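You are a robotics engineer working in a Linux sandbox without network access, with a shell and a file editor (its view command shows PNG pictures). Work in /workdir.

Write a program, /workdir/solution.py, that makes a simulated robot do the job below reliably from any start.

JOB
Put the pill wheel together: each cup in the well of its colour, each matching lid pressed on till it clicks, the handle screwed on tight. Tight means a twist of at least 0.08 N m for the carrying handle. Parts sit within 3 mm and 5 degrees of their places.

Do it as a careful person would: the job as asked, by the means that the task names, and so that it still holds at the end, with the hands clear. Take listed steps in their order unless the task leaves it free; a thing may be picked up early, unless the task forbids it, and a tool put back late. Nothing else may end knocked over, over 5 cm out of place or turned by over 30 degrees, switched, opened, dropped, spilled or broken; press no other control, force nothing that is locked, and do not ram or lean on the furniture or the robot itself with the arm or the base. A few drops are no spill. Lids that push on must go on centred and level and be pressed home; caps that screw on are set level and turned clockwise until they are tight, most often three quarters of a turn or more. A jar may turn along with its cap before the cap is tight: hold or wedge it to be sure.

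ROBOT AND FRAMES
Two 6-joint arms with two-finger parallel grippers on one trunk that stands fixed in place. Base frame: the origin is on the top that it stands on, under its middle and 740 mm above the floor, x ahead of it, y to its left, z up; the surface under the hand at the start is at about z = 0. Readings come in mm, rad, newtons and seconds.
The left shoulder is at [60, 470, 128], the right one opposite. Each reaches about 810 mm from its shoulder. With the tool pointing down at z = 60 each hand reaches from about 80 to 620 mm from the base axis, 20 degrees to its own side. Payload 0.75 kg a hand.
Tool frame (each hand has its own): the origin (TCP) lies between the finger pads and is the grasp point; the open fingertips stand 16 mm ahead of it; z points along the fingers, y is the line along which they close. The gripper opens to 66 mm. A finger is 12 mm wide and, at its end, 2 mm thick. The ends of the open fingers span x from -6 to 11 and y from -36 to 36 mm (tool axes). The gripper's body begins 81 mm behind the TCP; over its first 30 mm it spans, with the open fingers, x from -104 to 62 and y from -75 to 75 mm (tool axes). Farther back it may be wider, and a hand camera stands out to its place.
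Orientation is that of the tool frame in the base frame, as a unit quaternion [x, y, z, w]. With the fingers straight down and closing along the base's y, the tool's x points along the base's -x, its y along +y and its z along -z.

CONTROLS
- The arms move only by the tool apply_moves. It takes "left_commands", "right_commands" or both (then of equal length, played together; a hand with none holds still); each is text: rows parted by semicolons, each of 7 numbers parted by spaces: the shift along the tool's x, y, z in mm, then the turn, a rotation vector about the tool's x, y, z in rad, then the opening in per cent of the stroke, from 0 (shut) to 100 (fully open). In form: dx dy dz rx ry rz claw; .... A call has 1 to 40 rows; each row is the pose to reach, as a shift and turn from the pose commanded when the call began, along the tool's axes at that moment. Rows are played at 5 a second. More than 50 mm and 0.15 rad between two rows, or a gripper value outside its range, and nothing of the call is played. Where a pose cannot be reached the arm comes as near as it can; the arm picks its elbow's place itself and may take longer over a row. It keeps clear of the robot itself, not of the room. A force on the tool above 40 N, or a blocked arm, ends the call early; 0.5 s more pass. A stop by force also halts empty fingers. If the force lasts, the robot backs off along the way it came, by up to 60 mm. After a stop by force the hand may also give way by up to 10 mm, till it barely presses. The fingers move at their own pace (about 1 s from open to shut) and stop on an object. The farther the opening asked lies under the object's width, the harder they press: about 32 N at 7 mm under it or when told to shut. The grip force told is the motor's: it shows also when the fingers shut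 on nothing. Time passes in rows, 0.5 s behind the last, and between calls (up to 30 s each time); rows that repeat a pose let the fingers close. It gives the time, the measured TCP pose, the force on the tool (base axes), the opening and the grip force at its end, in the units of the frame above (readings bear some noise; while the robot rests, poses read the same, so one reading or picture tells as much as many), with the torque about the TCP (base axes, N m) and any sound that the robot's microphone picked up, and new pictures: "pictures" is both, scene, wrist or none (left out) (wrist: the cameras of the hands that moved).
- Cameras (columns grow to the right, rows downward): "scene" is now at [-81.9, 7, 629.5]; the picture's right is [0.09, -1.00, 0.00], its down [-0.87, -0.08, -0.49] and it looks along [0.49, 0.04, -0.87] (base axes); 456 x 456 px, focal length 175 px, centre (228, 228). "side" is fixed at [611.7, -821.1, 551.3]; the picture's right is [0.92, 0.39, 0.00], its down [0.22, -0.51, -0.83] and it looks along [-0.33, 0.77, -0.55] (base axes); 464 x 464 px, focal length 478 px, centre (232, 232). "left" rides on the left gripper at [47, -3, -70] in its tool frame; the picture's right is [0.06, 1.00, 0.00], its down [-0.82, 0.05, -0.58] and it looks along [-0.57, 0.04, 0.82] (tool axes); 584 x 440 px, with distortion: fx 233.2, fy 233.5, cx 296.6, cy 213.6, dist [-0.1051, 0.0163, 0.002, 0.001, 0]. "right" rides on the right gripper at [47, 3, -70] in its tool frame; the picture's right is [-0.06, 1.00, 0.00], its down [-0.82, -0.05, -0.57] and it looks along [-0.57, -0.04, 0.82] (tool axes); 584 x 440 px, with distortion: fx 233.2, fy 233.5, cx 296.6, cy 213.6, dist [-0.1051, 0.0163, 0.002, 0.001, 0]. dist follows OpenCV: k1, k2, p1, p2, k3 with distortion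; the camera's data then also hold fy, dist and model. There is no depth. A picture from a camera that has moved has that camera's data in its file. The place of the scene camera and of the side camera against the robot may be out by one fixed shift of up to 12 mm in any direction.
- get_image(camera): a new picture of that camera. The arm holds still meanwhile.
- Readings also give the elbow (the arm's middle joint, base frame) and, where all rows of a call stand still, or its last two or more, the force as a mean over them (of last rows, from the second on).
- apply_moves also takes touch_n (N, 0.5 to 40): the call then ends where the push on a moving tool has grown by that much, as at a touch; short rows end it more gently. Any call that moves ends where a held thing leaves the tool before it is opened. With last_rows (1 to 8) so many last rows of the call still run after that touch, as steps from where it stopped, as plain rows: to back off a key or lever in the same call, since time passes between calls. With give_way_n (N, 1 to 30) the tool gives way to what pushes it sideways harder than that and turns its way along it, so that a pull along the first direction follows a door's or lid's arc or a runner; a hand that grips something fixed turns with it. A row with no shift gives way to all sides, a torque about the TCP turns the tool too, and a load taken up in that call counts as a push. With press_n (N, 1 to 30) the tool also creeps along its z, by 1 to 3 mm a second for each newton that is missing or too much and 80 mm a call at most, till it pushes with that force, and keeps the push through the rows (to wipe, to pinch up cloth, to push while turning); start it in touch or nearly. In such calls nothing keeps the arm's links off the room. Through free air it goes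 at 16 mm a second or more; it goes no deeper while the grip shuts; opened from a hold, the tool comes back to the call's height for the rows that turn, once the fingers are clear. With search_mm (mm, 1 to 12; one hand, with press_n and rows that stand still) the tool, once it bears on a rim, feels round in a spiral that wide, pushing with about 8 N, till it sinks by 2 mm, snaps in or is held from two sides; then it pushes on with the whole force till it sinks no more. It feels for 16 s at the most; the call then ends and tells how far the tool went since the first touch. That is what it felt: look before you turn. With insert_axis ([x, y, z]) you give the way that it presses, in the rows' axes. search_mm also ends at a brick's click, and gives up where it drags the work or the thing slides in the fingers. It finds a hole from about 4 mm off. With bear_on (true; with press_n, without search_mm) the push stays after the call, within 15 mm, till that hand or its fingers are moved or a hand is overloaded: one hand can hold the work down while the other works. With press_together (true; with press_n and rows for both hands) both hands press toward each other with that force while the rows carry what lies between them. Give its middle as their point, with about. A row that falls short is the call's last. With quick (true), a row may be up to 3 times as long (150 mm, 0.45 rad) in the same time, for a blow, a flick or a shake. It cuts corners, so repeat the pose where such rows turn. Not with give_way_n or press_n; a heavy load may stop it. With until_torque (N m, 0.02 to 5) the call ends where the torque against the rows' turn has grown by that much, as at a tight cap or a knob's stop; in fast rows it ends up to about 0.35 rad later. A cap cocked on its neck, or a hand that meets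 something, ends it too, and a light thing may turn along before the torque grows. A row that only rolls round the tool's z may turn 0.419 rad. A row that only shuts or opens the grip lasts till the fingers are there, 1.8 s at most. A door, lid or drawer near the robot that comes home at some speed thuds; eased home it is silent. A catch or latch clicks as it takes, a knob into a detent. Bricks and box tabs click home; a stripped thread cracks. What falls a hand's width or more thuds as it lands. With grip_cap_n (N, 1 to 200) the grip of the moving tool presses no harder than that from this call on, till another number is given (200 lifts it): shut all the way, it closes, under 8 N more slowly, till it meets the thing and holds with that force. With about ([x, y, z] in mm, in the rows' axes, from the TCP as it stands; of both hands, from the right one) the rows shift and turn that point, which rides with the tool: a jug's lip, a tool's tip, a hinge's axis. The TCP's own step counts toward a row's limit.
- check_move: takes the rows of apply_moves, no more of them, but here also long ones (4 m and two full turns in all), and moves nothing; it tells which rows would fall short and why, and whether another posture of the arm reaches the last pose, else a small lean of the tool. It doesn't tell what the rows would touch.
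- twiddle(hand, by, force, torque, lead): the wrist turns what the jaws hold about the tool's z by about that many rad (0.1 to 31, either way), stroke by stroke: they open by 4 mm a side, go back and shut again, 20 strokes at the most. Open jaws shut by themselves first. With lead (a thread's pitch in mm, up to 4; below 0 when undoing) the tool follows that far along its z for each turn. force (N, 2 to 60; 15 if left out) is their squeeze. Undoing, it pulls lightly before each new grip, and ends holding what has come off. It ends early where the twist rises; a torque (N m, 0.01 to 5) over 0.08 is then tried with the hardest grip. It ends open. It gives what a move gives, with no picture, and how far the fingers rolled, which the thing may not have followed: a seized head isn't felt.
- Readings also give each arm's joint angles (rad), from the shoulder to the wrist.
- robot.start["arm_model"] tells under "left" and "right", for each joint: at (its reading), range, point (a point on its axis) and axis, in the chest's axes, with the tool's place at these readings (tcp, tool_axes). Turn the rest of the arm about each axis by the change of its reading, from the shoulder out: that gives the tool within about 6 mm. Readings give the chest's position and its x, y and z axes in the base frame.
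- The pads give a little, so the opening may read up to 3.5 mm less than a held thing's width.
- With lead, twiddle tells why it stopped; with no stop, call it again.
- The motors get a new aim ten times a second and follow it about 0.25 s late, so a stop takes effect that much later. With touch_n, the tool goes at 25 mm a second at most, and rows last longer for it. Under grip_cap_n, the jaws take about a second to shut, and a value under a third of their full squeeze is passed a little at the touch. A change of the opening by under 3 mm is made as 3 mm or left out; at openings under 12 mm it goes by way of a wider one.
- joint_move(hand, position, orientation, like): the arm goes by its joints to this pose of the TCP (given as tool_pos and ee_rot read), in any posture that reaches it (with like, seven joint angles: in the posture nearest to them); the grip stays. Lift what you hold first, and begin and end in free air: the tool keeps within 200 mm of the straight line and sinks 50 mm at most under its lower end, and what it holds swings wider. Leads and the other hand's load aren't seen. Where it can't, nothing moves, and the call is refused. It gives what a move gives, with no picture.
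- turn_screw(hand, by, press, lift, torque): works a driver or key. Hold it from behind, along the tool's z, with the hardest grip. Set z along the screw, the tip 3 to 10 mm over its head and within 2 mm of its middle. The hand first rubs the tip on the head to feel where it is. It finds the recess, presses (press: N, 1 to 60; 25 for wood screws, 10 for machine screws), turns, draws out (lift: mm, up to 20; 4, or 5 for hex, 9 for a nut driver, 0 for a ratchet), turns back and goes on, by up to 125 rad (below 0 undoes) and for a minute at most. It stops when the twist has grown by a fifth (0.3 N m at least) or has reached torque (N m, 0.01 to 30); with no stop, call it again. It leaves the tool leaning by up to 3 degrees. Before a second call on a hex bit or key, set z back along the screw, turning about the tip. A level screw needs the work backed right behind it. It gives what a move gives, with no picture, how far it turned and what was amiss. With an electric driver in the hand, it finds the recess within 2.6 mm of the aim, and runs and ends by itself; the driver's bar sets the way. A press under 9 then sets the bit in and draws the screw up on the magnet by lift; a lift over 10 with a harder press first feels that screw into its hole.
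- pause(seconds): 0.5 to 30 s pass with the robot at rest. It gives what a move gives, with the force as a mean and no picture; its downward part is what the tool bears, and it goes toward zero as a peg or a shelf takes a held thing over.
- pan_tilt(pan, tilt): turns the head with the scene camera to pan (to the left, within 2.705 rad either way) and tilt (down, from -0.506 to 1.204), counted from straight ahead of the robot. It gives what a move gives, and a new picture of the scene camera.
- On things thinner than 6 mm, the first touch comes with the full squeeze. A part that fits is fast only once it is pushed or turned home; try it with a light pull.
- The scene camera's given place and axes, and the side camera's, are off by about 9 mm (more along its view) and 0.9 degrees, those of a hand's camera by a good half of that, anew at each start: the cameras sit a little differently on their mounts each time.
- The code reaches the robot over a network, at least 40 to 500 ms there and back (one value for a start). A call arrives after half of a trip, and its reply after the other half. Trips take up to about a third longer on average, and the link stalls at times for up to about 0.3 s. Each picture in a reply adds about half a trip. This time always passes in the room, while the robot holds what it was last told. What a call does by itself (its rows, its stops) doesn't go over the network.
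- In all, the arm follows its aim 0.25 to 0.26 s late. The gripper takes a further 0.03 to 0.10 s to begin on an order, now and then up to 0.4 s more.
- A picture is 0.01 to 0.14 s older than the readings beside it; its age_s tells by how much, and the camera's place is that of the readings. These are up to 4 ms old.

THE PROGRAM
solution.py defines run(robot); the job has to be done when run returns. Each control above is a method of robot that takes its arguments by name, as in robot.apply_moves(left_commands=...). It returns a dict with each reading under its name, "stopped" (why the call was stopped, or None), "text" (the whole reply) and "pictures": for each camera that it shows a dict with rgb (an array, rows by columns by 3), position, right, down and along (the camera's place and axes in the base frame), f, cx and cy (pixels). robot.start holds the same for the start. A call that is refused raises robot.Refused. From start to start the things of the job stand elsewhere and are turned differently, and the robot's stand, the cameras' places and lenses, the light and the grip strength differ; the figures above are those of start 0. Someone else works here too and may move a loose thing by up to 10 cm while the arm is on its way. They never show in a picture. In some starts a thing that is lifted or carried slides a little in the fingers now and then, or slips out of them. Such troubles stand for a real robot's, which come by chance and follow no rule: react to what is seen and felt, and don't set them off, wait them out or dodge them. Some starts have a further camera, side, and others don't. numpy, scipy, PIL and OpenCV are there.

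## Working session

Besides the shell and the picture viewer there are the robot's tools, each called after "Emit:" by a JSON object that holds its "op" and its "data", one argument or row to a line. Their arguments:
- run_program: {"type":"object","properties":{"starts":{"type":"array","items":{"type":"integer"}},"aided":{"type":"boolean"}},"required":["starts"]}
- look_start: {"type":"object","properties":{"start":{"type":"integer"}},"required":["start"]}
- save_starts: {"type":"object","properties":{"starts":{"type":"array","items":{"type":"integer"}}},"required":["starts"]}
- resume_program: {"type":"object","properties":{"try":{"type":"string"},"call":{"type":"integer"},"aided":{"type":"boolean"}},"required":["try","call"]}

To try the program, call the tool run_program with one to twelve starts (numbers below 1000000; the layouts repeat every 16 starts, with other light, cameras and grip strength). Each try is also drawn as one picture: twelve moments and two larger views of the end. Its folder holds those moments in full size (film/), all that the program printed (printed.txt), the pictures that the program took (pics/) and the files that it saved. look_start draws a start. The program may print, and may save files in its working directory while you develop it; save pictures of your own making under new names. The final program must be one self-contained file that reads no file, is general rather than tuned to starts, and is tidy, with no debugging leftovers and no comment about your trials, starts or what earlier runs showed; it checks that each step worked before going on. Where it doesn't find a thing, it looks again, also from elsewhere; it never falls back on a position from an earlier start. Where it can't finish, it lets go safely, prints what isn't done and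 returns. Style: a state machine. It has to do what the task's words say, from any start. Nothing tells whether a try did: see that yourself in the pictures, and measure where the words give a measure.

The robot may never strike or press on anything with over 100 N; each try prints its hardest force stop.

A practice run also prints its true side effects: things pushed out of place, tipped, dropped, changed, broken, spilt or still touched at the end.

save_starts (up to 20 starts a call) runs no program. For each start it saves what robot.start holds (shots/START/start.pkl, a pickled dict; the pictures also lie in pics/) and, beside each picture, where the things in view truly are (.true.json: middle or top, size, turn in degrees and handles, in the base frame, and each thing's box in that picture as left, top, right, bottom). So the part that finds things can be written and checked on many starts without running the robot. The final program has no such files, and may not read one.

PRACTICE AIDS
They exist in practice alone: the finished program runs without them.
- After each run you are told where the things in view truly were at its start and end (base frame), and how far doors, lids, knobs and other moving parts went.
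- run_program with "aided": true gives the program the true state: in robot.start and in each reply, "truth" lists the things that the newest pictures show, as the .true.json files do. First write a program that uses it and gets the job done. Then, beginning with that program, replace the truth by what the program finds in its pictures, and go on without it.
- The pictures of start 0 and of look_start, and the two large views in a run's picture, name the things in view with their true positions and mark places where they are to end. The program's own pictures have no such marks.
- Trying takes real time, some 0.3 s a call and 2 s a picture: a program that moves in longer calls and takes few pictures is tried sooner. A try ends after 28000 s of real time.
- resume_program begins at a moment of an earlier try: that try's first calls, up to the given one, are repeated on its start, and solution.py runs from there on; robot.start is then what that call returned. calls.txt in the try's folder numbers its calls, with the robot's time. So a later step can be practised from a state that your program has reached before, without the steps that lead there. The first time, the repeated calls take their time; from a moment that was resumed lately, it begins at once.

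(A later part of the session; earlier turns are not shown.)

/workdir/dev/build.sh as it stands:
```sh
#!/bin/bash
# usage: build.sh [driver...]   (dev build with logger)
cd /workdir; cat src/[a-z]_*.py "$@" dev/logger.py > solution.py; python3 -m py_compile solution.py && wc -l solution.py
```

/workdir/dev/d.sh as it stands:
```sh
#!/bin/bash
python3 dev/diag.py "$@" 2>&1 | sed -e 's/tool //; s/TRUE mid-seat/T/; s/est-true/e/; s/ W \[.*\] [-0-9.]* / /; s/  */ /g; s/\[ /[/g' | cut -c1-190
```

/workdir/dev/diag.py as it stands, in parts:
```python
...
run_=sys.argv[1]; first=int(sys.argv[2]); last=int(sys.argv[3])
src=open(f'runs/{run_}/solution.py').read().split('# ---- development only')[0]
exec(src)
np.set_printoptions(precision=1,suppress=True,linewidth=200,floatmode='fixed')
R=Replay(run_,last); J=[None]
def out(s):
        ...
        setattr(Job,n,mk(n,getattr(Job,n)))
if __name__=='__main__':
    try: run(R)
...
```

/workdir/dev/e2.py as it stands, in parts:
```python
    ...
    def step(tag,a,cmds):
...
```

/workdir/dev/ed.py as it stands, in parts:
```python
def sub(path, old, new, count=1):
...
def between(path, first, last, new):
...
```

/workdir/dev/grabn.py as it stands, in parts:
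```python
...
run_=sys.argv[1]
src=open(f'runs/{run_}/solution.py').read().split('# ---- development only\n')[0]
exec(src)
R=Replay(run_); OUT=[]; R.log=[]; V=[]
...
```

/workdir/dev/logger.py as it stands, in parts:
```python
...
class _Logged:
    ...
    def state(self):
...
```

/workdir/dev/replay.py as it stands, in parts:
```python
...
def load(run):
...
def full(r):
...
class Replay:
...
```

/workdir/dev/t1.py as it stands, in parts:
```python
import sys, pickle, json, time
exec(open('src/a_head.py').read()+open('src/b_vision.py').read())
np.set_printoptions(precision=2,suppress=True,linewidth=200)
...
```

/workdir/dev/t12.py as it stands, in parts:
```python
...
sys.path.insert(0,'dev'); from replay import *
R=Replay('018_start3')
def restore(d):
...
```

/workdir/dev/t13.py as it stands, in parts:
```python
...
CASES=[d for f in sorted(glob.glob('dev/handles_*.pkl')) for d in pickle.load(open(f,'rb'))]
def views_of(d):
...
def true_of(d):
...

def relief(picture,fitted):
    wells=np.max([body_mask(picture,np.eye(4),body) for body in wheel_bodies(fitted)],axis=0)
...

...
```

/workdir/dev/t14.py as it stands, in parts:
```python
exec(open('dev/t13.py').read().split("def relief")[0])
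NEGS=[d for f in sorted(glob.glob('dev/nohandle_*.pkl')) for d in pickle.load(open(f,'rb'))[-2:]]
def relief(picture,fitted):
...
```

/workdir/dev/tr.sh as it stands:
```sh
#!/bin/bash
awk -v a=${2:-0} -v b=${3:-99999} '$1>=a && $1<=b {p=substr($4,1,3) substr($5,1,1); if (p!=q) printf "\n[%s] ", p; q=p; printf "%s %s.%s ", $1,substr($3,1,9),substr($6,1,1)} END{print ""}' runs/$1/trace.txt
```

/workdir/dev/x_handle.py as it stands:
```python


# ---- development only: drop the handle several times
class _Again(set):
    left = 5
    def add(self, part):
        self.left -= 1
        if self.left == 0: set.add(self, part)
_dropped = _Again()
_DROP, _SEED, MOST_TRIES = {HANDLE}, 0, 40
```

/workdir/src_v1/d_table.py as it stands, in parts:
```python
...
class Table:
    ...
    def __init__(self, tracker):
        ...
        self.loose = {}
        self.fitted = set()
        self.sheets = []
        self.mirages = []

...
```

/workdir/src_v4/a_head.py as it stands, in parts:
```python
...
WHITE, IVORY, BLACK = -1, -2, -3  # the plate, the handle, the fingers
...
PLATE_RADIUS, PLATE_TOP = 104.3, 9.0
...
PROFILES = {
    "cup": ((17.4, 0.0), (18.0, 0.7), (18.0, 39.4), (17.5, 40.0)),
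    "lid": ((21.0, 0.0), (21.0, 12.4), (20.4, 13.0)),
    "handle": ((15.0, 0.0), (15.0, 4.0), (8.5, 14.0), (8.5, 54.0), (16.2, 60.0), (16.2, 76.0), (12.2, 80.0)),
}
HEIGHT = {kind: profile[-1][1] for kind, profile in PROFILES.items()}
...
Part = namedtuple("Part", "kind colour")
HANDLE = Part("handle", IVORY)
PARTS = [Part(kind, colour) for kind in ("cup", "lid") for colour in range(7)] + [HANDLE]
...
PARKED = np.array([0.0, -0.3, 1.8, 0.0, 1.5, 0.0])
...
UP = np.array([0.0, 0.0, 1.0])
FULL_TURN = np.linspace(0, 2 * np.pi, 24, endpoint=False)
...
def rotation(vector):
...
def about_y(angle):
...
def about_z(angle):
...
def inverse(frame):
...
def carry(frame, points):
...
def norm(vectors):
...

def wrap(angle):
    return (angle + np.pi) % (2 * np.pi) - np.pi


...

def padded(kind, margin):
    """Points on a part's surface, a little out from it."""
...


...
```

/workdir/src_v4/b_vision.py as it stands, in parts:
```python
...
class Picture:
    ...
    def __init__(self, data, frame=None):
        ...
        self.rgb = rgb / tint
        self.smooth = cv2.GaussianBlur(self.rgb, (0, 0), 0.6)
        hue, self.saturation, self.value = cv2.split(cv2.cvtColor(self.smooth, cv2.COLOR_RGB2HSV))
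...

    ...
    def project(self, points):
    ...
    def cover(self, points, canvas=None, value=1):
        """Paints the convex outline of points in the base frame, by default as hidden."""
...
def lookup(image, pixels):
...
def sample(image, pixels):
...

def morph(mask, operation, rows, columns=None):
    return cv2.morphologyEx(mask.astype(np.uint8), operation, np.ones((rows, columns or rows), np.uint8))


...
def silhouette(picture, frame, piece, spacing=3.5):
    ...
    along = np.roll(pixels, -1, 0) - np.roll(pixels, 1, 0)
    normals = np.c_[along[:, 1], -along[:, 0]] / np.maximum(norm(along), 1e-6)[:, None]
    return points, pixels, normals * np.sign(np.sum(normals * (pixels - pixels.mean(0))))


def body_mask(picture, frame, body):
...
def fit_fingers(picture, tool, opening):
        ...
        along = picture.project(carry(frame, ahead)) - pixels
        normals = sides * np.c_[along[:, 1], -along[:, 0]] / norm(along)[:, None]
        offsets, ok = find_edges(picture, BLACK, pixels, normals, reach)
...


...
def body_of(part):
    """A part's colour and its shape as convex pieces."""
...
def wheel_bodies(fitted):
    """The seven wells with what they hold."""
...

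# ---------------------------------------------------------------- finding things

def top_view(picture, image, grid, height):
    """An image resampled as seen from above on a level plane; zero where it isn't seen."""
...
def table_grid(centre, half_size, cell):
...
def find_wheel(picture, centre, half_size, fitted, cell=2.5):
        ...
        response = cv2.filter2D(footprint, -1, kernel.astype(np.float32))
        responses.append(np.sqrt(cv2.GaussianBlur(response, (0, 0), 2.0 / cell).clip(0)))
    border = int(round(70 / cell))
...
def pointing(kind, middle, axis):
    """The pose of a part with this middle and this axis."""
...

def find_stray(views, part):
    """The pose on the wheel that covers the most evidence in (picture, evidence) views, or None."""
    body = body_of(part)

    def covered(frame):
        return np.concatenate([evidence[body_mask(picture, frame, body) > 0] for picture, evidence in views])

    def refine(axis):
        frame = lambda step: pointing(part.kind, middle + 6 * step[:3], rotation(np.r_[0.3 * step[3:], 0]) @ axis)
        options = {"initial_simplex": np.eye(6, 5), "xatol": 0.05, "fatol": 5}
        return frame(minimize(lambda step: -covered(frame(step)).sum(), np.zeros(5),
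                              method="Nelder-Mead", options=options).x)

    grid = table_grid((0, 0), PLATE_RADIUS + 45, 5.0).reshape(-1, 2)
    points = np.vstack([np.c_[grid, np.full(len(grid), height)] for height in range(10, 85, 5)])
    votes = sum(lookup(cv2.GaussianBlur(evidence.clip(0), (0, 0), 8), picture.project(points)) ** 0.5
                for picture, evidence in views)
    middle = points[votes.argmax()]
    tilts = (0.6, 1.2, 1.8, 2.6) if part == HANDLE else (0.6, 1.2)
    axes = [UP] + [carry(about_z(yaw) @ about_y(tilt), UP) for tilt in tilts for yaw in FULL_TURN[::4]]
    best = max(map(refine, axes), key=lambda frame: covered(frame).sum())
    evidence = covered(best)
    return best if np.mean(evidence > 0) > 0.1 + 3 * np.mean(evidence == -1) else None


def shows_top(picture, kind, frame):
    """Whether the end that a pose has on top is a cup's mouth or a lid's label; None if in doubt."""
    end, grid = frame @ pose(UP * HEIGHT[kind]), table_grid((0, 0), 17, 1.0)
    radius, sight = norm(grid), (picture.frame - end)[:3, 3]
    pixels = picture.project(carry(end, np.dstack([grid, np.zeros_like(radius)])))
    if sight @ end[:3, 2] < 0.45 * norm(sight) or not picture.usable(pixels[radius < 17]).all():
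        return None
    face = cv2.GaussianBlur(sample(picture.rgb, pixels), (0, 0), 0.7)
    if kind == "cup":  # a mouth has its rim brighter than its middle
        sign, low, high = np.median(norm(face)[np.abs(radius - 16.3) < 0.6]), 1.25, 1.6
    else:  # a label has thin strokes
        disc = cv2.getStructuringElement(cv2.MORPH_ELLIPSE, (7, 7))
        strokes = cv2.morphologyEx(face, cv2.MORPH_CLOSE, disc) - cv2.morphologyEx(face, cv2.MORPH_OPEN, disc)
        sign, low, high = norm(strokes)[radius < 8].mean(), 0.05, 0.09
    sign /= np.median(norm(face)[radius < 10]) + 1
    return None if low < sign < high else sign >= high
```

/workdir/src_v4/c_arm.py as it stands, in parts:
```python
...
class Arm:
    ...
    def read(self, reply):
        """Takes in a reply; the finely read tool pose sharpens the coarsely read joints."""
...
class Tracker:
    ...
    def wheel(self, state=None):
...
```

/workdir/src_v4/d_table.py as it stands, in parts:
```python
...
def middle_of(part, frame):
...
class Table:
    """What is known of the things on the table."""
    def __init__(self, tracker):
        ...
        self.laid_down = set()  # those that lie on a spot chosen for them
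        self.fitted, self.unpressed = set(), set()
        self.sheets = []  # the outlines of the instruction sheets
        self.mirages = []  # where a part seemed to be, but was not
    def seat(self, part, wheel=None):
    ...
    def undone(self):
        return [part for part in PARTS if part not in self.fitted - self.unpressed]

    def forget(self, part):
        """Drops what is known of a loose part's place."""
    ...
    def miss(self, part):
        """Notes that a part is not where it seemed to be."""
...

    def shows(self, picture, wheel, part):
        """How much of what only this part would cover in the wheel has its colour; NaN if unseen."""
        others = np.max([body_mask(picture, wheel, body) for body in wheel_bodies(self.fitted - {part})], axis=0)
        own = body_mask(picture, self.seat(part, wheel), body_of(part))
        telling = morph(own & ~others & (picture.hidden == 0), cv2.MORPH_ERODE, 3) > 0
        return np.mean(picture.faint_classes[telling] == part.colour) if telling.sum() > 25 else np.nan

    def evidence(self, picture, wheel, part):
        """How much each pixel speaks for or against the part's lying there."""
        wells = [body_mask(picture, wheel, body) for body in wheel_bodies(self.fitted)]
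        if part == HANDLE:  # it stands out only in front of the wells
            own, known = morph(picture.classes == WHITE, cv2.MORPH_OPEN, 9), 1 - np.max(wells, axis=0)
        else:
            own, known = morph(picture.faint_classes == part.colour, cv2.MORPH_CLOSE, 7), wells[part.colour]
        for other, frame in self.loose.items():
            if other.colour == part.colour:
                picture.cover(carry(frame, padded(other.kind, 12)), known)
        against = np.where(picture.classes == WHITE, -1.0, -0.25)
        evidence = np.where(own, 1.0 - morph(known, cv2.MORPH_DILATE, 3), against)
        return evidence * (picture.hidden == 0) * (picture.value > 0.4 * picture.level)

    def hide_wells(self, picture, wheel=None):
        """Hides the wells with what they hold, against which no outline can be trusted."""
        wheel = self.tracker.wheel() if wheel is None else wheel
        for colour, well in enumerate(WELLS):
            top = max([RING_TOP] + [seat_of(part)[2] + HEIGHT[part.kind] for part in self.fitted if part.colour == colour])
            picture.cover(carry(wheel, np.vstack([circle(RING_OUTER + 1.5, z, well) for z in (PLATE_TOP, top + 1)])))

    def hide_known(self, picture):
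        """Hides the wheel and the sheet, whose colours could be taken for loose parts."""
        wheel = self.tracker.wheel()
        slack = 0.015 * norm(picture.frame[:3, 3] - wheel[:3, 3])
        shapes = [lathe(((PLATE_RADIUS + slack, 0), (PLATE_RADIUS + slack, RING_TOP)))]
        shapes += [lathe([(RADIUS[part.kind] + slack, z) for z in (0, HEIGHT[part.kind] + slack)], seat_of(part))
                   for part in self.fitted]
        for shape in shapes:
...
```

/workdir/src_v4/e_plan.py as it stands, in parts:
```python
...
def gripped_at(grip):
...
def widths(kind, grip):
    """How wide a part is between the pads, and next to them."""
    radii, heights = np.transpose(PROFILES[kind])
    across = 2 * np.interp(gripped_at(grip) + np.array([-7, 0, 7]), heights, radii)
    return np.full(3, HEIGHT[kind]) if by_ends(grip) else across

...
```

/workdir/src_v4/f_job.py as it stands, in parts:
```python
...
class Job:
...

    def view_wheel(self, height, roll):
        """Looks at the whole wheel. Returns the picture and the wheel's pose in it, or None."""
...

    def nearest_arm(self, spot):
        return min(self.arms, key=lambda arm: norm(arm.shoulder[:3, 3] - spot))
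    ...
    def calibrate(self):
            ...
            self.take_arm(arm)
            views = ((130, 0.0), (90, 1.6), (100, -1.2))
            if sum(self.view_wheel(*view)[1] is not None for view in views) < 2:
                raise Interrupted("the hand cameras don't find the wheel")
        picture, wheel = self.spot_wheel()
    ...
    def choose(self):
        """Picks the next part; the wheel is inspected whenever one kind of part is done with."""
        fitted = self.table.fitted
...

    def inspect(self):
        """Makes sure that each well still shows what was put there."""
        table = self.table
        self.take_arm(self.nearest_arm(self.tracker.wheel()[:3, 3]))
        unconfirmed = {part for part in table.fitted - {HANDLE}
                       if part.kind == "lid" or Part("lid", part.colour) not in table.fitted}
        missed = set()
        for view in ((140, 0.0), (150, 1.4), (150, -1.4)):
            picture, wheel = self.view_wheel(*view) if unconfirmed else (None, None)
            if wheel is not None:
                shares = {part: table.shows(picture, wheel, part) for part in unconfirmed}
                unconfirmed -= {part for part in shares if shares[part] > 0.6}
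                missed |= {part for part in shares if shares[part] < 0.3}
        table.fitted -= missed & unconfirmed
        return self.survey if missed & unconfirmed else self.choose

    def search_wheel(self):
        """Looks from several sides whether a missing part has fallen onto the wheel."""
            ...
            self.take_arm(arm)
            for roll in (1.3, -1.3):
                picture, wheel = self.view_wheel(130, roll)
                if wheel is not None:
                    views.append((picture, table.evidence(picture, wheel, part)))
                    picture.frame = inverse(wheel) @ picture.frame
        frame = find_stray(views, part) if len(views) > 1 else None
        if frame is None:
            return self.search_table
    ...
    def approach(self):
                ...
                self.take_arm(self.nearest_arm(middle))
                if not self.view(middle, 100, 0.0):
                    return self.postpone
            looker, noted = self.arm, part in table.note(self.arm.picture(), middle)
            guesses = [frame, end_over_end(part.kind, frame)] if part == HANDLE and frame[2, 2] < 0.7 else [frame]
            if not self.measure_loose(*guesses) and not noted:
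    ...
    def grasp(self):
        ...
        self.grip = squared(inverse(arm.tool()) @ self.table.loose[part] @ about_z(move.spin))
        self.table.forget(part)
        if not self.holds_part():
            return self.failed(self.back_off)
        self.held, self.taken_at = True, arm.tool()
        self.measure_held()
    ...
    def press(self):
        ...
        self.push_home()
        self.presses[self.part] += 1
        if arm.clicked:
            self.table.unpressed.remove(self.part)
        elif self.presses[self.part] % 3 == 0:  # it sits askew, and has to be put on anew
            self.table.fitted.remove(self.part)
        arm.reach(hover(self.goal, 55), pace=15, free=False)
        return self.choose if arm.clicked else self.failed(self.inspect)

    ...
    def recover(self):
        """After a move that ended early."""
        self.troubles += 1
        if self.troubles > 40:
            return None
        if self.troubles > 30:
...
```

```bash
cd /workdir && python3 - <<'EOF'
import sys; sys.path.insert(0,'dev')
from ed import *
between('b_vision.py','def find_stray','def shows_top','''def find_stray(views, part):
    """The pose of a cup or lid on the wheel that covers the most evidence, or None."""
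    def covered(frame):
        return np.concatenate([evidence[body_mask(picture, frame, body) > 0] for picture, evidence in views])

    def refine(axis):
        frame = lambda step: pointing(part.kind, middle + 6 * step[:3], rotation(np.r_[0.3 * step[3:], 0]) @ axis)
        options = {"initial_simplex": np.eye(6, 5), "xatol": 0.05, "fatol": 5}
        return frame(minimize(lambda step: -covered(frame(step)).sum(), np.zeros(5),
                              method="Nelder-Mead", options=options).x)

    body, grid = body_of(part), table_grid((0, 0), PLATE_RADIUS + 45, 5.0).reshape(-1, 2)
    points = np.vstack([np.c_[grid, np.full(len(grid), height)] for height in range(10, 85, 5)])
    votes = sum(lookup(blurred(evidence.clip(0), 8), picture.project(points)) ** 0.5 for picture, evidence in views)
    middle = points[votes.argmax()]
    axes = [UP] + [carry(about_z(yaw) @ about_y(tilt), UP) for tilt in (0.6, 1.2) for yaw in FULL_TURN[::4]]
    best = max(map(refine, axes), key=lambda frame: covered(frame).sum())
    evidence = covered(best)
    return best if np.mean(evidence > 0) > 0.1 + 3 * np.mean(evidence == -1) else None


def find_stray_handle(views, part):
    """The pose of the handle on the wheel whose two flanks meet the most edges, or None."""
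    def score(guesses, blur):
        middles, axes, total = guesses[:, None, :3], unit(guesses[:, None, 3:]), 0
        centres = middles + axes * (stations - HEIGHT[part.kind] / 2)
        for picture, edges in views:
            edges = blurred(edges, blur) - 0.8 * blurred(edges, 6 * blur)
            side = np.cross(axes, unit(middles - picture.frame[:3, 3]))
            flanks = [picture.project(centres + sign * unit(side) * radii) for sign in (-1, 1)]
            rises = [np.sum(lookup(edges, flank) * unit(other - flank), -1) for flank, other in (flanks, flanks[::-1])]
            left, right = (np.maximum(rise, -0.2 * rise).mean(1) for rise in rises)
            total += np.sqrt(left * right * norm(side[:, 0]))
        lowest = (centres[..., 2] - radii.T * norm(axes[..., :2])).min(1)
        return total / len(views) * (lowest > 4 - blur)

    stations = np.linspace(2, 76, 14)[:, None]
    radii, random = radius_at(part.kind, stations), np.random.default_rng(0)
    guesses = random.uniform([-110, -110, 20, -1, -1, -1], [110, 110, 75, 1, 1, 1], (100000, 6))
    for size in np.geomspace(4, 0.25, 9):
        best = guesses[np.argsort(-score(guesses, max(size, 0.7)))[:int(240 * size)]]
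        guesses = np.vstack([best, random.normal(best.repeat(30, 0), np.repeat([size, size / 25], 3))])
    return pointing(part.kind, best[0, :3], best[0, 3:]) if score(best[:1], 0.7)[0] > 0.13 else None


''')
sub('b_vision.py','''def morph(''','''def blurred(image, width):
    return cv2.GaussianBlur(image, (0, 0), width)


def morph(''')
sub('b_vision.py','cv2.GaussianBlur(self.rgb, (0, 0), 0.6)','blurred(self.rgb, 0.6)')
sub('b_vision.py','cv2.GaussianBlur(response, (0, 0), 2.0 / cell)','blurred(response, 2.0 / cell)')
sub('b_vision.py','cv2.GaussianBlur(sample(picture.rgb, pixels), (0, 0), 0.7)','blurred(sample(picture.rgb, pixels), 0.7)')
sub('a_head.py','''def wrap(''','''def unit(vectors):
    return vectors / np.maximum(norm(vectors), 1e-6)[..., None]


def wrap(''')
sub('a_head.py','''def padded(''','''def radius_at(kind, heights):
    return np.interp(heights, *np.transpose(PROFILES[kind])[::-1])


def padded(''')
sub('b_vision.py','normals = np.c_[along[:, 1], -along[:, 0]] / np.maximum(norm(along), 1e-6)[:, None]','normals = unit(np.c_[along[:, 1], -along[:, 0]])')
sub('b_vision.py','normals = sides * np.c_[along[:, 1], -along[:, 0]] / norm(along)[:, None]','normals = sides * unit(np.c_[along[:, 1], -along[:, 0]])')
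sub('e_plan.py','''    radii, heights = np.transpose(PROFILES[kind])
    across = 2 * np.interp(gripped_at(grip) + np.array([-7, 0, 7]), heights, radii)
''','''    across = 2 * radius_at(kind, gripped_at(grip) + np.array([-7, 0, 7]))
''')
between('d_table.py','    def shows(','    def hide_wells','''    def shows(self, picture, wheel, part):
        """How much of what only this part would cover in the wheel has its colour; NaN if unseen."""
        others = wells_mask(picture, wheel, self.fitted - {part})
        own = body_mask(picture, self.seat(part, wheel), body_of(part))
        telling = morph(own & ~others & (picture.hidden == 0), cv2.MORPH_ERODE, 3) > 0
        return np.mean(picture.faint_classes[telling] == part.colour) if telling.sum() > 25 else np.nan

    def overhang(self, picture, wheel, part):
        """How much of a fitted part shows beside its place in the wheel."""
        near, far = (picture.cover(carry(self.seat(part, wheel), padded(part.kind, margin)),
                                   np.zeros_like(picture.hidden)) for margin in (2, 14))
        known = morph(wells_mask(picture, wheel, self.fitted) | picture.hidden, cv2.MORPH_DILATE, 5)
        return np.sum(picture.classes[far > (near | known)] == part.colour) / max(near.sum(), 500)

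    def evidence(self, picture, wheel, part):
        """How much each pixel speaks for or against a stray cup's or lid's lying there."""
        own = morph(picture.faint_classes == part.colour, cv2.MORPH_CLOSE, 7)
        known = body_mask(picture, wheel, wheel_bodies(self.fitted)[part.colour])
        for other, frame in self.loose.items():
            if other.colour == part.colour:
                picture.cover(carry(frame, padded(other.kind, 12)), known)
        against = np.where(picture.classes == WHITE, -1.0, -0.25)
        evidence = np.where(own, 1.0 - morph(known, cv2.MORPH_DILATE, 3), against)
        return evidence * (picture.hidden == 0) * (picture.value > 0.4 * picture.level)

    def edges(self, picture, wheel):
        """Which way, and how surely, the picture gets paler at each pixel but those of the wells."""
        pale = np.log(blurred(picture.rgb, 1.0).min(2) + 0.2 * picture.level)
        slope = np.dstack(np.gradient(pale)[::-1])
        wells = wells_mask(picture, wheel, self.fitted)
        covered = morph(morph(wells & (picture.classes == WHITE), cv2.MORPH_OPEN, 11), cv2.MORPH_DILATE, 15)
        known = morph((wells > covered) | picture.hidden, cv2.MORPH_DILATE, 5)
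        return slope * (np.pad(1 - known[1:-1, 1:-1], 1) / (norm(slope) + 0.03))[..., None]

''')
sub('b_vision.py','''

# ---------------------------------------------------------------- finding things''','''

def wells_mask(picture, wheel, fitted):
    return np.max([body_mask(picture, wheel, body) for body in wheel_bodies(fitted)], axis=0)


# ---------------------------------------------------------------- finding things''')
sub('f_job.py','''                    views.append((picture, table.evidence(picture, wheel, part)))
''','''                    signs = table.edges(picture, wheel) if part == HANDLE else table.evidence(picture, wheel, part)
                    views.append((picture, signs))
''')
sub('f_job.py','''        frame = find_stray(views, part) if len(views) > 1 else None
''','''        find = find_stray_handle if part == HANDLE else find_stray
        frame = find(views, part) if len(views) > 1 else None
''')
EOF
cat > dev/t15.py <<'EOF'
exec(open('dev/t13.py').read().split("def relief")[0])
NEGS=[d for f in sorted(glob.glob('dev/nohandle_*.pkl')) for d in pickle.load(open(f,'rb'))[-2:]]
sys.path.insert(0,'dev'); from replay import *
R=Replay('018_start3')
for d in CASES+NEGS:
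    job=Job(R); t=job.table; t.fitted={Part(*p) for p in d['fitted']}-{HANDLE}; job.tracker.state[:]=d['state']; t.sheets=d['sheets']; job.part=HANDLE
    for a in job.arms: a.joints=PARKED.copy()
    ps=views_of(d); I=np.eye(4)
    print(d['run'][-2:],d['call'],'overhang',[np.round(100*np.array([t.overhang(p,I,q) for q in PARTS[7:14] if q in t.fitted])).astype(int).tolist() for p in ps])
    if len(ps)<4 or d['key'] is None or d['key'][0]=='lid': continue
    f=find_stray_handle([(p,t.edges(p,I)) for p in ps],HANDLE); mid,tilt=true_of(d)
    if f is None: print('   none',mid,tilt); continue
    t.strays[HANDLE]=f; t.loose[HANDLE]=job.tracker.wheel()@f
    m=job.planner().move(t.loose[HANDLE])
    print('   true',mid,tilt,'err',middle_of(HANDLE,f)-mid,'%.0f'%np.degrees(np.arccos(f[2,2])),m and (round(m.cost),m.arm.name,m.opening,round(gripped_at(m.grip))))
EOF
python3 dev/t15.py
```

```text
68 443 overhang [[1, 0, 0, 0, 0, 0, 0], [0, 0, 3, 0, 0, 0, 0], [0, 0, 0, 0, 0, 0, 0], [1, 0, 0, 0, 0, 0, 0]]
   true [  3.  -10.8  25. ] 89 err [-0.5  0.  -0. ] 89 (30, 'right', np.float64(25.0), 40)
68 620 overhang [[0, 0, 0, 0, 0, 0, 0], [0, 0, 0, 0, 0, 0, 0]]
69 419 overhang [[0, 0, 0, 0, 0, 0, 0], [0, 0, 0, 0, 0, 0, 0], [0, 0, 0, 0, 0, 0, 0], [0, 0, 0, 0, 0, 0, 0]]
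   true [ 1. 33. 49.] 42 err [-0.8  1.5  0.8] 42 (5, 'left', 58.0, 68)
69 507 overhang [[10, 0, 0, 0, 0, 0, 0], [0, 0, 0, 0, 0, 0, 0], [1, 0, 0, 0, 0, 0, 0]]
70 433 overhang [[0, 0, 0, 0, 2, 0, 0], [0, 0, 0, 0, 8, 0, 0], [0, 0, 3, 0, 19, 0, 0], [0, 0, 1, 0, 22, 0, 0]]
   true [-13.  -19.5  24. ] 89 err [ 1.   0.  -0.2] 88 (49, 'left', np.float64(25.0), 40)
70 785 overhang [[0, 0, 0, 0, 12, 0, 0], [0, 0, 0, 0, 1, 0, 0]]
79 444 overhang [[0, 0, 0, 0, 0, 0, 0], [0, 0, 0, 0, 0, 0, 0], [0, 0, 0, 0, 0, 0, 0], [0, 0, 0, 0, 0, 0, 0]]
   true [16. 69. 26.] 92 err [ 0.   0.1 -2.3] 87 (10, 'right', 58.0, 68)
79 663 overhang [[0, 0, 0, 0, 0, 0, 0], [0, 0, 0, 0, 0, 0, 0]]
51 785 overhang [[14, 0, 0], [0, 0, 0], [2, 0, 0], [16, 0, 0]]
51 805 overhang [[13, 0, 0], [0, 0, 0], [1, 0, 0], [14, 0, 0]]
52 1105 overhang [[0, 0, 0, 0, 0], [0, 0, 0, 0, 0], [0, 0, 0, 0, 0], [0, 0, 0, 0, 0]]
52 1233 overhang [[0, 0, 0, 0, 0, 0], [0, 0, 0, 0, 0, 0], [0, 0, 0, 0, 0, 0], [0, 0, 0, 0, 0, 0]]
53 854 overhang [[0, 0, 0, 0], [0, 0, 0, 0], [0, 0, 0, 0], [0, 0, 0, 0]]
53 1031 overhang [[0, 0, 0, 0, 0, 0], [0, 0, 0, 0, 0, 0], [0, 0, 0, 0, 0, 0], [0, 0, 0, 0, 0, 0]]
54 986 overhang [[0, 0, 0, 0, 0], [0, 0, 0, 0, 0], [0, 0, 0, 0, 0], [0, 0, 0, 0, 0]]
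54 1007 overhang [[0, 0, 0, 0, 0], [0, 0, 0, 0, 0], [0, 0, 0, 0, 0], [0, 0, 0, 0, 0]]
```

```bash
cd /workdir && python3 - <<'EOF'
import sys; sys.path.insert(0,'dev')
from ed import *
between('f_job.py','    def inspect(','    def search_wheel','''    def inspect(self):
        """Makes sure that each well still shows what was put there, and that this stands straight."""
        table, amiss = self.table, set()
        self.take_arm(self.nearest_arm(self.tracker.wheel()[:3, 3]))
        views = self.wheel_views(150, (0.0, 1.4, -1.4))
        table.askew.clear()
        for part in table.uppermost():
            shares = np.array([table.shows(*view, part) for view in views])
            if any(shares < 0.3) and not any(shares > 0.6):
                amiss.add(part)
            elif any(table.overhang(*view, part) > 0.07 for view in views):
                (table.askew if part.kind == "lid" else amiss).add(part)
        table.fitted -= amiss
        return self.survey if amiss else self.choose

''')
between('f_job.py','    def view_wheel(','    def nearest_arm','''    def wheel_views(self, heights, rolls):
        """Looks at the whole wheel. Returns the pictures that show it, each with its pose there."""
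        views = []
        for height, roll in np.broadcast(heights, rolls):
            picture = self.view(self.tracker.wheel()[:3, 3], height, roll)
            wheel = picture and self.sight_wheel(picture)
            if wheel is not None:
                views.append((picture, wheel))
        return views

''')
sub('f_job.py','''            views = ((130, 0.0), (90, 1.6), (100, -1.2))
            if sum(self.view_wheel(*view)[1] is not None for view in views) < 2:
''','''            if len(self.wheel_views((130, 90, 100), (0.0, 1.6, -1.2))) < 2:
''')
sub('f_job.py','''            for roll in (1.3, -1.3):
                picture, wheel = self.view_wheel(130, roll)
                if wheel is not None:
                    signs = table.edges(picture, wheel) if part == HANDLE else table.evidence(picture, wheel, part)
                    views.append((picture, signs))
                    picture.frame = inverse(wheel) @ picture.frame
''','''            for picture, wheel in self.wheel_views(130, (1.3, -1.3)):
                signs = table.edges(picture, wheel) if part == HANDLE else table.evidence(picture, wheel, part)
                views.append((picture, signs))
                picture.frame = inverse(wheel) @ picture.frame
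''')
sub('d_table.py','''        self.fitted, self.unpressed = set(), set()
''','''        self.fitted = set()
        self.unpressed, self.askew = set(), set()  # fitted lids that have to be pressed
''')
sub('d_table.py','''        return [part for part in PARTS if part not in self.fitted - self.unpressed]
''','''        return [part for part in PARTS if part not in self.fitted - self.unpressed - self.askew]

    def uppermost(self):
        """The cups and lids in the wheel that have nothing on top."""
        covered = {Part("cup", part.colour) for part in self.fitted if part.kind == "lid"}
        return self.fitted - covered - {HANDLE}
''')
sub('f_job.py','''        self.presses[self.part] += 1
        if arm.clicked:
            self.table.unpressed.remove(self.part)
        elif self.presses[self.part] % 3 == 0:  # it sits askew, and has to be put on anew
            self.table.fitted.remove(self.part)
''','''        self.presses[self.part] += 1
        if arm.clicked:
            self.table.unpressed.discard(self.part)
        elif self.part in self.table.unpressed and self.presses[self.part] % 3 == 0:
            self.table.fitted.remove(self.part)  # it has to be put on anew
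        self.table.askew.discard(self.part)
''')
sub('f_job.py','''                if not self.view(middle, 100, 0.0):
                    return self.postpone
''','''                if not self.view(middle, 100, 0.0):
                    table.miss(part)
                    return self.survey
''')
sub('f_job.py','''        self.troubles += 1
''','''        self.troubles += 1
        self.stage = "trouble"
''')
sub('f_job.py','''"""Picks the next part; the wheel is inspected whenever one kind of part is done with."""''','''"""Picks the next part. The wheel is inspected after each kind of part, and after trouble."""''')
EOF
cat > dev/x_begin.py <<'EOF'


# ---- development only: begin with the wheel full
_init = Job.__init__
def _begin(self, robot):
    if "_robot" in vars(robot):
        rows = ";".join(["0 0 0 0 0 0 100"] * 8)
        robot.start = {**robot.start, **robot._robot.apply_moves(left_commands=rows, right_commands=rows, pictures="wrist")}
        robot.log[0] = ("start", {}, robot.start)
    _init(self, robot); self.table.fitted = set(PARTS) - {HANDLE}; self.stage = "trouble"
Job.__init__ = _begin
EOF
dev/build.sh dev/x_drop.py dev/x_handle.py dev/x_begin.py; for r in 68 69 70 79; do tail -1 runs/033_start$r/calls.txt; done
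```

```text
2130 solution.py
621 1624.4 s apply_moves
508 1096.0 s apply_moves
786 2657.0 s apply_moves
664 1860.2 s apply_moves
```

```bash
cd /workdir && python3 - <<'EOF'
import sys; sys.path.insert(0,'dev')
from ed import *
sub('f_job.py','''        self.stage = "trouble"
''','')
sub('f_job.py','''"""Picks the next part. The wheel is inspected after each kind of part, and after trouble."""''','''"""Picks the next part. The wheel is inspected after each kind of part, and after a stray."""''')
sub('f_job.py','''        self.table.forget(part)
        if not self.holds_part():
            return self.failed(self.back_off)
''','''        if part in self.table.strays and self.holds_part():
            self.stage = "stray"
        self.table.forget(part)
        if not self.holds_part():
            return self.failed(self.back_off)
''')
EOF
sed -i 's/self.stage = "trouble"/self.stage = "handle"/' dev/x_begin.py
dev/build.sh dev/x_drop.py dev/x_handle.py dev/x_begin.py; dev/tr.sh 033_start70 420 430
```

```text
2131 solution.py

[hanl] 423 lift. 424 deliver. 426 recover. 426 back_off. 427 survey. 429 search_wh. 
```

Emit:
{"op": "resume_program", "data": {
  "try": "033_start70",
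  "call": 428,
  "aided": true
}}

```text
start 70: the program ran to its end; ended at 2057 s after 336 calls; force stops 31, the hardest at 56 N; side effects: none; picture: runs/034_start70/film.png
truly, at the start (base frame, mm): pill wheel middle [266.0, 94.0, 11.0], turned 174.0 degrees; pill cup middle [426.0, 146.0, 20.0], turned 108.0 degrees; pill cup middle [199.0, 552.0, 20.0], turned -21.0 degrees; pill cup middle [351.0, 314.0, 20.0], turned 161.0 degrees; pill cup middle [104.0, 231.0, 20.0], turned -25.0 degrees; pill cup middle [545.0, 349.0, 20.0], turned -88.0 degrees; pill cup middle [423.0, 249.0, 20.0], turned 44.0 degrees; pill cup middle [174.0, 372.0, 20.0], turned -134.0 degrees; pill cup lid middle [249.0, -205.0, 7.0], turned 31.0 degrees; pill cup lid middle [132.0, -233.0, 7.0], turned 112.0 degrees; pill cup lid middle [339.0, -277.0, 7.0], turned 61.0 degrees; pill cup lid middle [456.0, -42.0, 7.0], turned 12.0 degrees; pill cup lid middle [370.0, -142.0, 7.0], turned -76.0 degrees; pill cup lid middle [460.0, 45.0, 7.0], turned 147.0 degrees; pill cup lid middle [239.0, -132.0, 7.0], turned -37.0 degrees; carrying handle middle [456.0, -173.0, 16.0], turned 94.0 degrees
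truly, at the end (base frame, mm): pill wheel middle [253.0, 77.0, 11.0], turned 164.0 degrees; pill cup middle [272.0, 140.0, 29.0], turned 94.0 degrees; pill cup middle [315.0, 103.0, 29.0], turned -112.0 degrees; pill cup middle [72.0, 128.0, 20.0], turned 154.0 degrees; pill cup middle [265.0, 12.0, 29.0], turned -57.0 degrees; pill cup middle [209.0, 27.0, 29.0], turned -132.0 degrees; pill cup middle [137.0, 119.0, 20.0], turned -88.0 degrees; pill cup middle [214.0, 130.0, 29.0], turned 147.0 degrees; pill cup lid middle [272.0, 140.0, 47.0], turned 167.0 degrees; pill cup lid middle [315.0, 103.0, 47.0], turned -84.0 degrees; pill cup lid middle [72.0, 128.0, 38.0], turned -49.0 degrees; pill cup lid middle [265.0, 12.0, 47.0], turned -1.0 degrees; pill cup lid middle [209.0, 27.0, 47.0], turned -135.0 degrees; pill cup lid middle [121.0, 126.0, 21.0], turned 69.0 degrees; pill cup lid middle [214.0, 130.0, 47.0], turned -116.0 degrees; carrying handle middle [409.0, 210.0, 16.0], turned 60.0 degrees
he tool passed its limit at 45 N (the readings are from after the stop); the commanded pose is now the measured one
Interrupted in approach: stopped in row 17 (left hand): the force on the tool passed its limit at 56 N (the readings are from after the stop); the commanded pose is now the measured one
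Interrupted in approach: stopped in row 17 (left hand): the force on the tool passed its limit at 46 N (the readings are from after the stop); the commanded pose is now the measured one
Interrupted in approach: stopped in row 17 (left hand): the force on the tool passed its limit at 48 N (the readings are from after the stop); the commanded pose is now the measured one
Interrupted in approach: stopped in row 17 (left hand): the force on the tool passed its limit at 49 N (the readings are from after the stop); the commanded pose is now the measured one
Interrupted in approach: stopped in row 17 (left hand): the force on the tool passed its limit at 52 N (the readings are from after the stop); the commanded pose is now the measured one
Interrupted in approach: stopped in row 17 (left hand): the force on the tool passed its limit at 46 N (the readings are from after the stop); the commanded pose is now the measured one
Interrupted in approach: stopped in row 17 (left hand): the force on the tool passed its limit at 48 N (the readings are from after the stop); the commanded pose is now the measured one
Interrupted in approach: stopped in row 17 (left hand): the force on the tool passed its limit at 50 N (the readings are from after the stop); the commanded pose is now the measured one
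Interrupted in approach: stopped in row 17 (left hand): the force on the tool passed its limit at 50 N (the readings are from after the stop); the commanded pose is now the measured one
Interrupted in approach: stopped in row 17 (left hand): the force on the tool passed its limit at 52 N (the readings are from after the stop); the commanded pose is now the measured one
Interrupted in approach: stopped in row 17 (left hand): the force on the tool passed its limit at 48 N (the readings are from after the stop); the commanded pose is now the measured one
Not done: yellow cup, blue cup, yellow lid, blue lid, handle
calls 336 cpu 106 {'prepare': 1, 'calibrate': 1, 'survey': 38, 'search_wheel': 6, 'approach': 34, 'grasp': 2, 'lift': 2, 'carry_to_spot': 2, 'set_down': 2, 'inspect': 6, 'press': 1, 'search_table': 3, 'postpone': 2, 'check_ends': 1, 'recover': 31, 'back_off': 31, 'finish': 1}
```

```bash
cd /workdir && dev/tr.sh 034_start70 0 215; grep -v Interrupted runs/034_start70/printed.txt | cut -c1-150
```

```text
[NonN] 1 prepare. 3 calibrate. 
[Nonr] 12 survey. 
[hanr] 13 search_wh. 18 approach. 
[hanl] 20 grasp. 25 lift. 26 carry_to_. 27 set_down. 35 inspect. 
[teal] 38 inspect.l 41 press.l 59 inspect.l 62 survey.l 
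[yell] 64 search_wh.l 69 search_ta.r 82 postpone.r 82 survey.r 84 search_wh.r 89 search_ta.r 91 approach.r 92 survey.r 94 search_wh.r 99 approach.r 101 check_end.l 101 grasp.l 105 lift.l 106 carry_to_.l 107 set_down.l 110 inspect.l 113 survey.l 
[yelc] 115 inspect.l 118 survey.l 120 search_wh.l 125 search_ta.r 138 postpone.r 138 survey.r 
[bluc] 140 search_wh.r 145 approach.r 147 recover.l 147 back_off.l 149 survey.l 152 approach.l 153 recover.l 153 back_off.l 155 survey.l 158 approach.l 159 recover.l 159 back_off.l 161 survey.l 164 approach.l 165 recover.l 165 back_off.l 167 survey.l 170 approach.l 171 recover.l 171 back_off.l 173 survey.l 176 approach.l 177 recover.l 177 back_off.l 179 survey.l 182 approach.l 183 recover.l 183 back_off.l 185 survey.l 188 approach.l 189 recover.l 189 back_off.l 191 survey.l 194 approach.l 195 recover.l 195 back_off.l 197 survey.l 200 approach.l 201 recover.l 201 back_off.l 203 survey.l 206 approach.l 207 recover.l 207 back_off.l 209 survey.l 212 approach.l 213 recover.l 213 back_off.l 215 survey.l 
18 handle stray z 24 tilt 86 true 89 err [-0. -3. -0.]
69 yellow lid no stray
89 yellow lid no stray
99 yellow lid stray z 48 tilt 4 true 0 err [-2. -1.  1.]
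125 yellow cup no stray
145 blue cup stray z -697 tilt 102 true 0 err [-120.  116. -717.]
Not done: yellow cup, blue cup, yellow lid, blue lid, handle
calls 336 cpu 106 {'prepare': 1, 'calibrate': 1, 'survey': 38, 'search_wheel': 6, 'approach': 34, 'grasp': 2, 'lift': 2, 'carry_to_spot': 2, 'set_down
```

```bash
cd /workdir && python3 dev/show.py 034_start70 /tmp/a.png 3 1 38 42 59 60 61 140; python3 - <<'EOF'
s=open('dev/diag.py').read()
s=s.replace("split('# ---- development only')[0]","split('# ---- development only\\n')[0]").replace("R=Replay(run_,last); J=[None]","R=Replay(run_,last); J=[None]; R.log=[]")
open('dev/diag.py','w').write(s)
EOF
dev/d.sh 034_start70 41 64 | cut -c1-130
```

```text
 41 l n 4 [247.3 75.7 150.6] F [2.2 -4.5 0.7] op 0.0 
 42 l n 5 [229.7 32.2 98.8] F [-1.3 4.5 -0.8] op 0.0 
 fit wheel r12 sup 0.70 n 261 step [0.1 0.7 -0.8] [-0.3 0.1 0.1]
 43 l n 7 [228.0 32.4 78.6] F [1.4 -0.1 6.5] op 0.0 
 44 l n 2 [230.3 33.5 77.2] F [3.7 1.2 9.9] op 0.0 
 45 l n 2 [231.6 35.0 75.9] F [2.4 1.8 6.4] op 0.0 
 46 l n 2 [227.2 36.0 68.8] F [0.6 0.6 1.4] op 0.0 
 47 l n 2 [227.1 36.1 68.6] F [1.2 -1.8 7.1] op 0.0 
 48 l n 2 [226.9 36.0 68.4] F [1.7 -3.7 12.8] op 0.0 
 49 l n 2 [226.9 35.9 68.3] F [1.9 -1.9 16.1] op 0.0 
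 50 l n 2 [226.9 36.1 68.3] F [0.3 -2.1 16.1] op 0.0 
 51 l n 2 [226.7 36.4 68.4] F [0.1 -1.6 18.3] op 0.0 
 52 l n 2 [226.4 37.0 68.4] F [0.3 -0.7 19.4] op 0.0 
 53 l n 2 [226.4 37.1 68.5] F [1.5 -3.2 18.6] op 0.0 
 54 l n 2 [226.5 37.2 68.4] F [1.0 -3.2 21.6] op 0.0 
 55 l n 2 [226.5 37.1 68.4] F [0.4 -3.0 22.7] op 0.0 
 56 l n 2 [226.5 37.2 68.2] F [0.1 -4.0 33.1] op 0.0 
 57 l n 2 [225.2 36.2 70.0] F [-1.7 3.8 -0.2] op 0.0 
 58 l n 8 [226.0 33.6 121.5] F [0.1 0.5 -2.4] op 0.0 
== inspect teal lid
 59 l n17 [275.8 70.5 156.2] F [2.6 -4.6 0.6] op 65.9 
 fit wheel r12 sup 0.80 n 294 step [-0.0 0.0 -0.1] [0.1 0.2 -0.3]
 60 l n17 [289.2 100.2 151.4] F [2.0 -3.4 0.8] op 65.9 
 fit wheel r12 sup 0.83 n 381 step [-0.0 0.1 0.1] [-0.1 -0.2 0.2]
 61 l n32 [246.7 76.3 153.4] F [0.6 -0.3 0.1] op 65.9 
 fit wheel r12 sup 0.79 n 349 step [0.1 0.2 -0.1] [0.1 -0.0 -0.0]
== survey teal lid
 62 l n29 [358.4 470.3 254.4] F [4.0 -0.7 1.0] op 65.9 
== search_wheel yellow lid
 64 l n16 [290.4 96.7 132.4] F [-1.8 2.5 0.8] op 65.9 
 fit wheel r12 sup 0.76 n 349 step [-0.1 0.3 -0.1] [-0.1 -0.2 0.1]
0 handle stray z 24 tilt 86 true 89 err [-0.0 -3.0 -0.0]
End('end')
```

View /tmp/a.png

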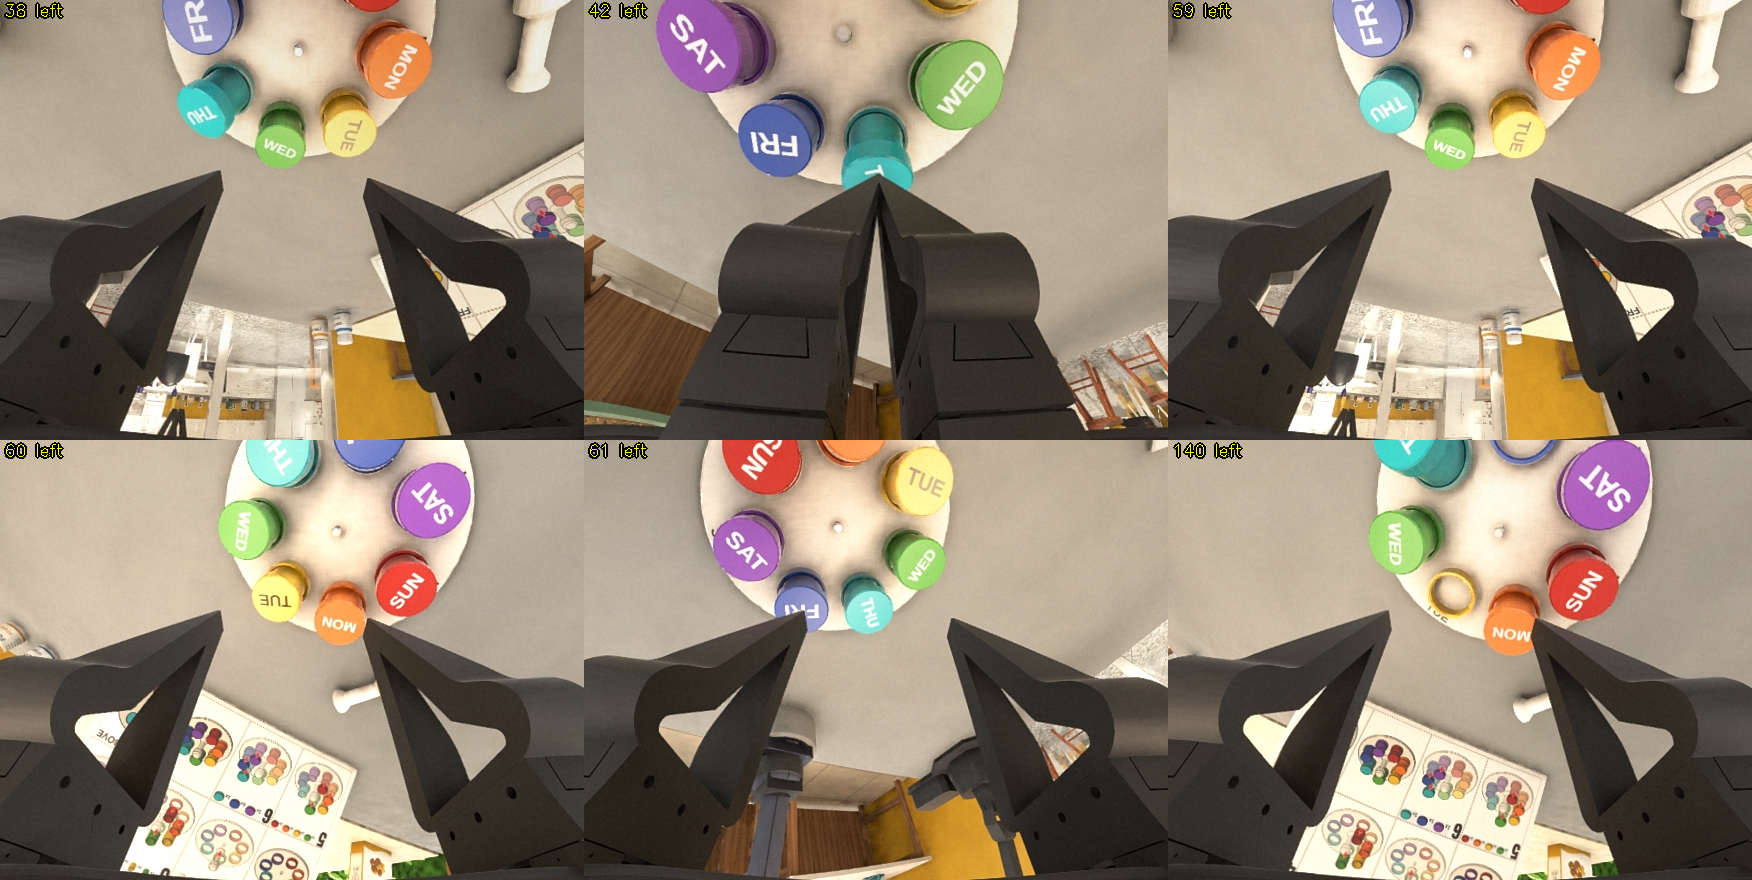

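```bash
cd /workdir && cat > /tmp/r.py <<'EOF'
import sys; sys.argv=['x','034_start70','1000','62']
src_=open('dev/diag.py').read().split("if __name__=='__main__':")[0]
exec(src_)
_s=Table.shows; ims=[]
def shows(self,picture,wheel,part):
    r=_s(self,picture,wheel,part)
    if part.colour==2 or not r>0.6:
        others = wells_mask(picture, wheel, self.fitted - {part}); own = body_mask(picture, self.seat(part, wheel), body_of(part))
        t = morph(own & ~others & (picture.hidden == 0), cv2.MORPH_ERODE, 3) > 0
        hsv=cv2.cvtColor(picture.smooth,cv2.COLOR_RGB2HSV)
        print(R.i,name_of(part),'%.2f'%r,t.sum(),np.median(hsv[t],axis=0)*[1,100,1] if t.any() else '',picture.level,Counter(picture.faint_classes[t].tolist()))
    return r
Table.shows=shows
try: run(R)
except BaseException as e: print(repr(e))
EOF
python3 /tmp/r.py 2>&1 | cut -c1-150
```

```text
0 handle stray z 24 tilt 86 true 89 err [-0.0 -3.0 -0.0]
37 purple lid nan 0  166.3333282470703 Counter()
37 blue lid nan 0  182.6666717529297 Counter()
37 yellow lid 0.97 230 [ 65.1  30.2 225.9] 166.3333282470703 Counter({2: 222, -1: 8})
37 yellow lid 0.03 175 [ 72.4  32.8 250.3] 182.6666717529297 Counter({-1: 169, 2: 6})
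37 yellow lid 0.08 405 [ 75.3  27.4 250.5] 184.6666717529297 Counter({-1: 367, 2: 31, 3: 7})
37 teal lid 0.51 205 [185.9  14.9 252.4] 182.6666717529297 Counter({4: 104, -1: 101})
40 purple lid nan 0  166.3333282470703 Counter()
40 blue lid nan 0  178.0 Counter()
40 yellow lid 0.92 224 [ 65.4  30.0 225.3] 166.3333282470703 Counter({2: 205, -1: 19})
40 yellow lid 0.14 174 [ 72.0  34.5 249.3] 178.0 Counter({-1: 149, 2: 25})
40 yellow lid 0.13 414 [ 75.0  27.8 249.6] 183.3333282470703 Counter({-1: 352, 2: 55, 3: 7})
40 teal lid 0.50 206 [184.7  15.2 247.0] 178.0 Counter({4: 104, -1: 102})
61 purple lid nan 0  178.0 Counter()
61 blue lid nan 2 [232.2  38.3 159.9] 181.6666717529297 Counter({5: 2})
61 yellow lid 0.32 222 [ 70.4  29.8 242.8] 178.0 Counter({-1: 151, 2: 71})
61 yellow lid 0.08 178 [ 72.2  32.4 250.0] 181.6666717529297 Counter({-1: 163, 2: 15})
61 yellow lid 0.47 404 [ 68.2  28.5 241.7] 176.0 Counter({-1: 216, 2: 188})
End('end')
```

```bash
cd /workdir && mkdir -p /tmp/shows && cat > dev/grabs.py <<'EOF'
"""grabs.py RUN : replay, and save every picture in which the program checked the wells"""
import sys; sys.path.insert(0,'dev')
from replay import *
run_=sys.argv[1]
src=open(f'runs/{run_}/solution.py').read().split('# ---- development only\n')[0]
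exec(src)
R=Replay(run_,480); OUT={}; R.log=[]; J=[]
_i=Job.__init__
def init(self,r): J.append(self); _i(self,r)
Job.__init__=init
_s=Table.shows
def shows(self,picture,wheel,part):
    d=R.L[R.i][2]['pictures'][J[0].arm.name]
    OUT[R.i]=dict(data=d,frame=picture.frame,wheel=wheel,hidden=np.packbits(picture.hidden>0),fitted=[tuple(p) for p in self.fitted],unpressed=[tuple(p) for p in self.unpressed],state=sys._getframe(1).f_code.co_name)
    return _s(self,picture,wheel,part)
Table.shows=shows
import io,contextlib
try:
    with contextlib.redirect_stdout(io.StringIO()): run(R)
except BaseException as e: pass
pickle.dump(OUT,open(f'/tmp/shows/{run_}.pkl','wb')); print(run_,len(OUT),end='; ')
EOF
ls runs | grep -E '^(02[0-8]|033)' | while read r; do grep -q "def shows(" runs/$r/solution.py && ls runs/$r/log*.pkl >/dev/null 2>&1 && echo $r; done > /tmp/list; wc -l /tmp/list; OMP_NUM_THREADS=1 timeout 570 xargs -P2 -n1 python3 dev/grabs.py < /tmp/list 2>&1 | tail -5
```

```text
6 /tmp/list
028_start52 7; 028_start51 8; 033_start68 18; 033_start69 18; 033_start70 18; 033_start79 18; 
```

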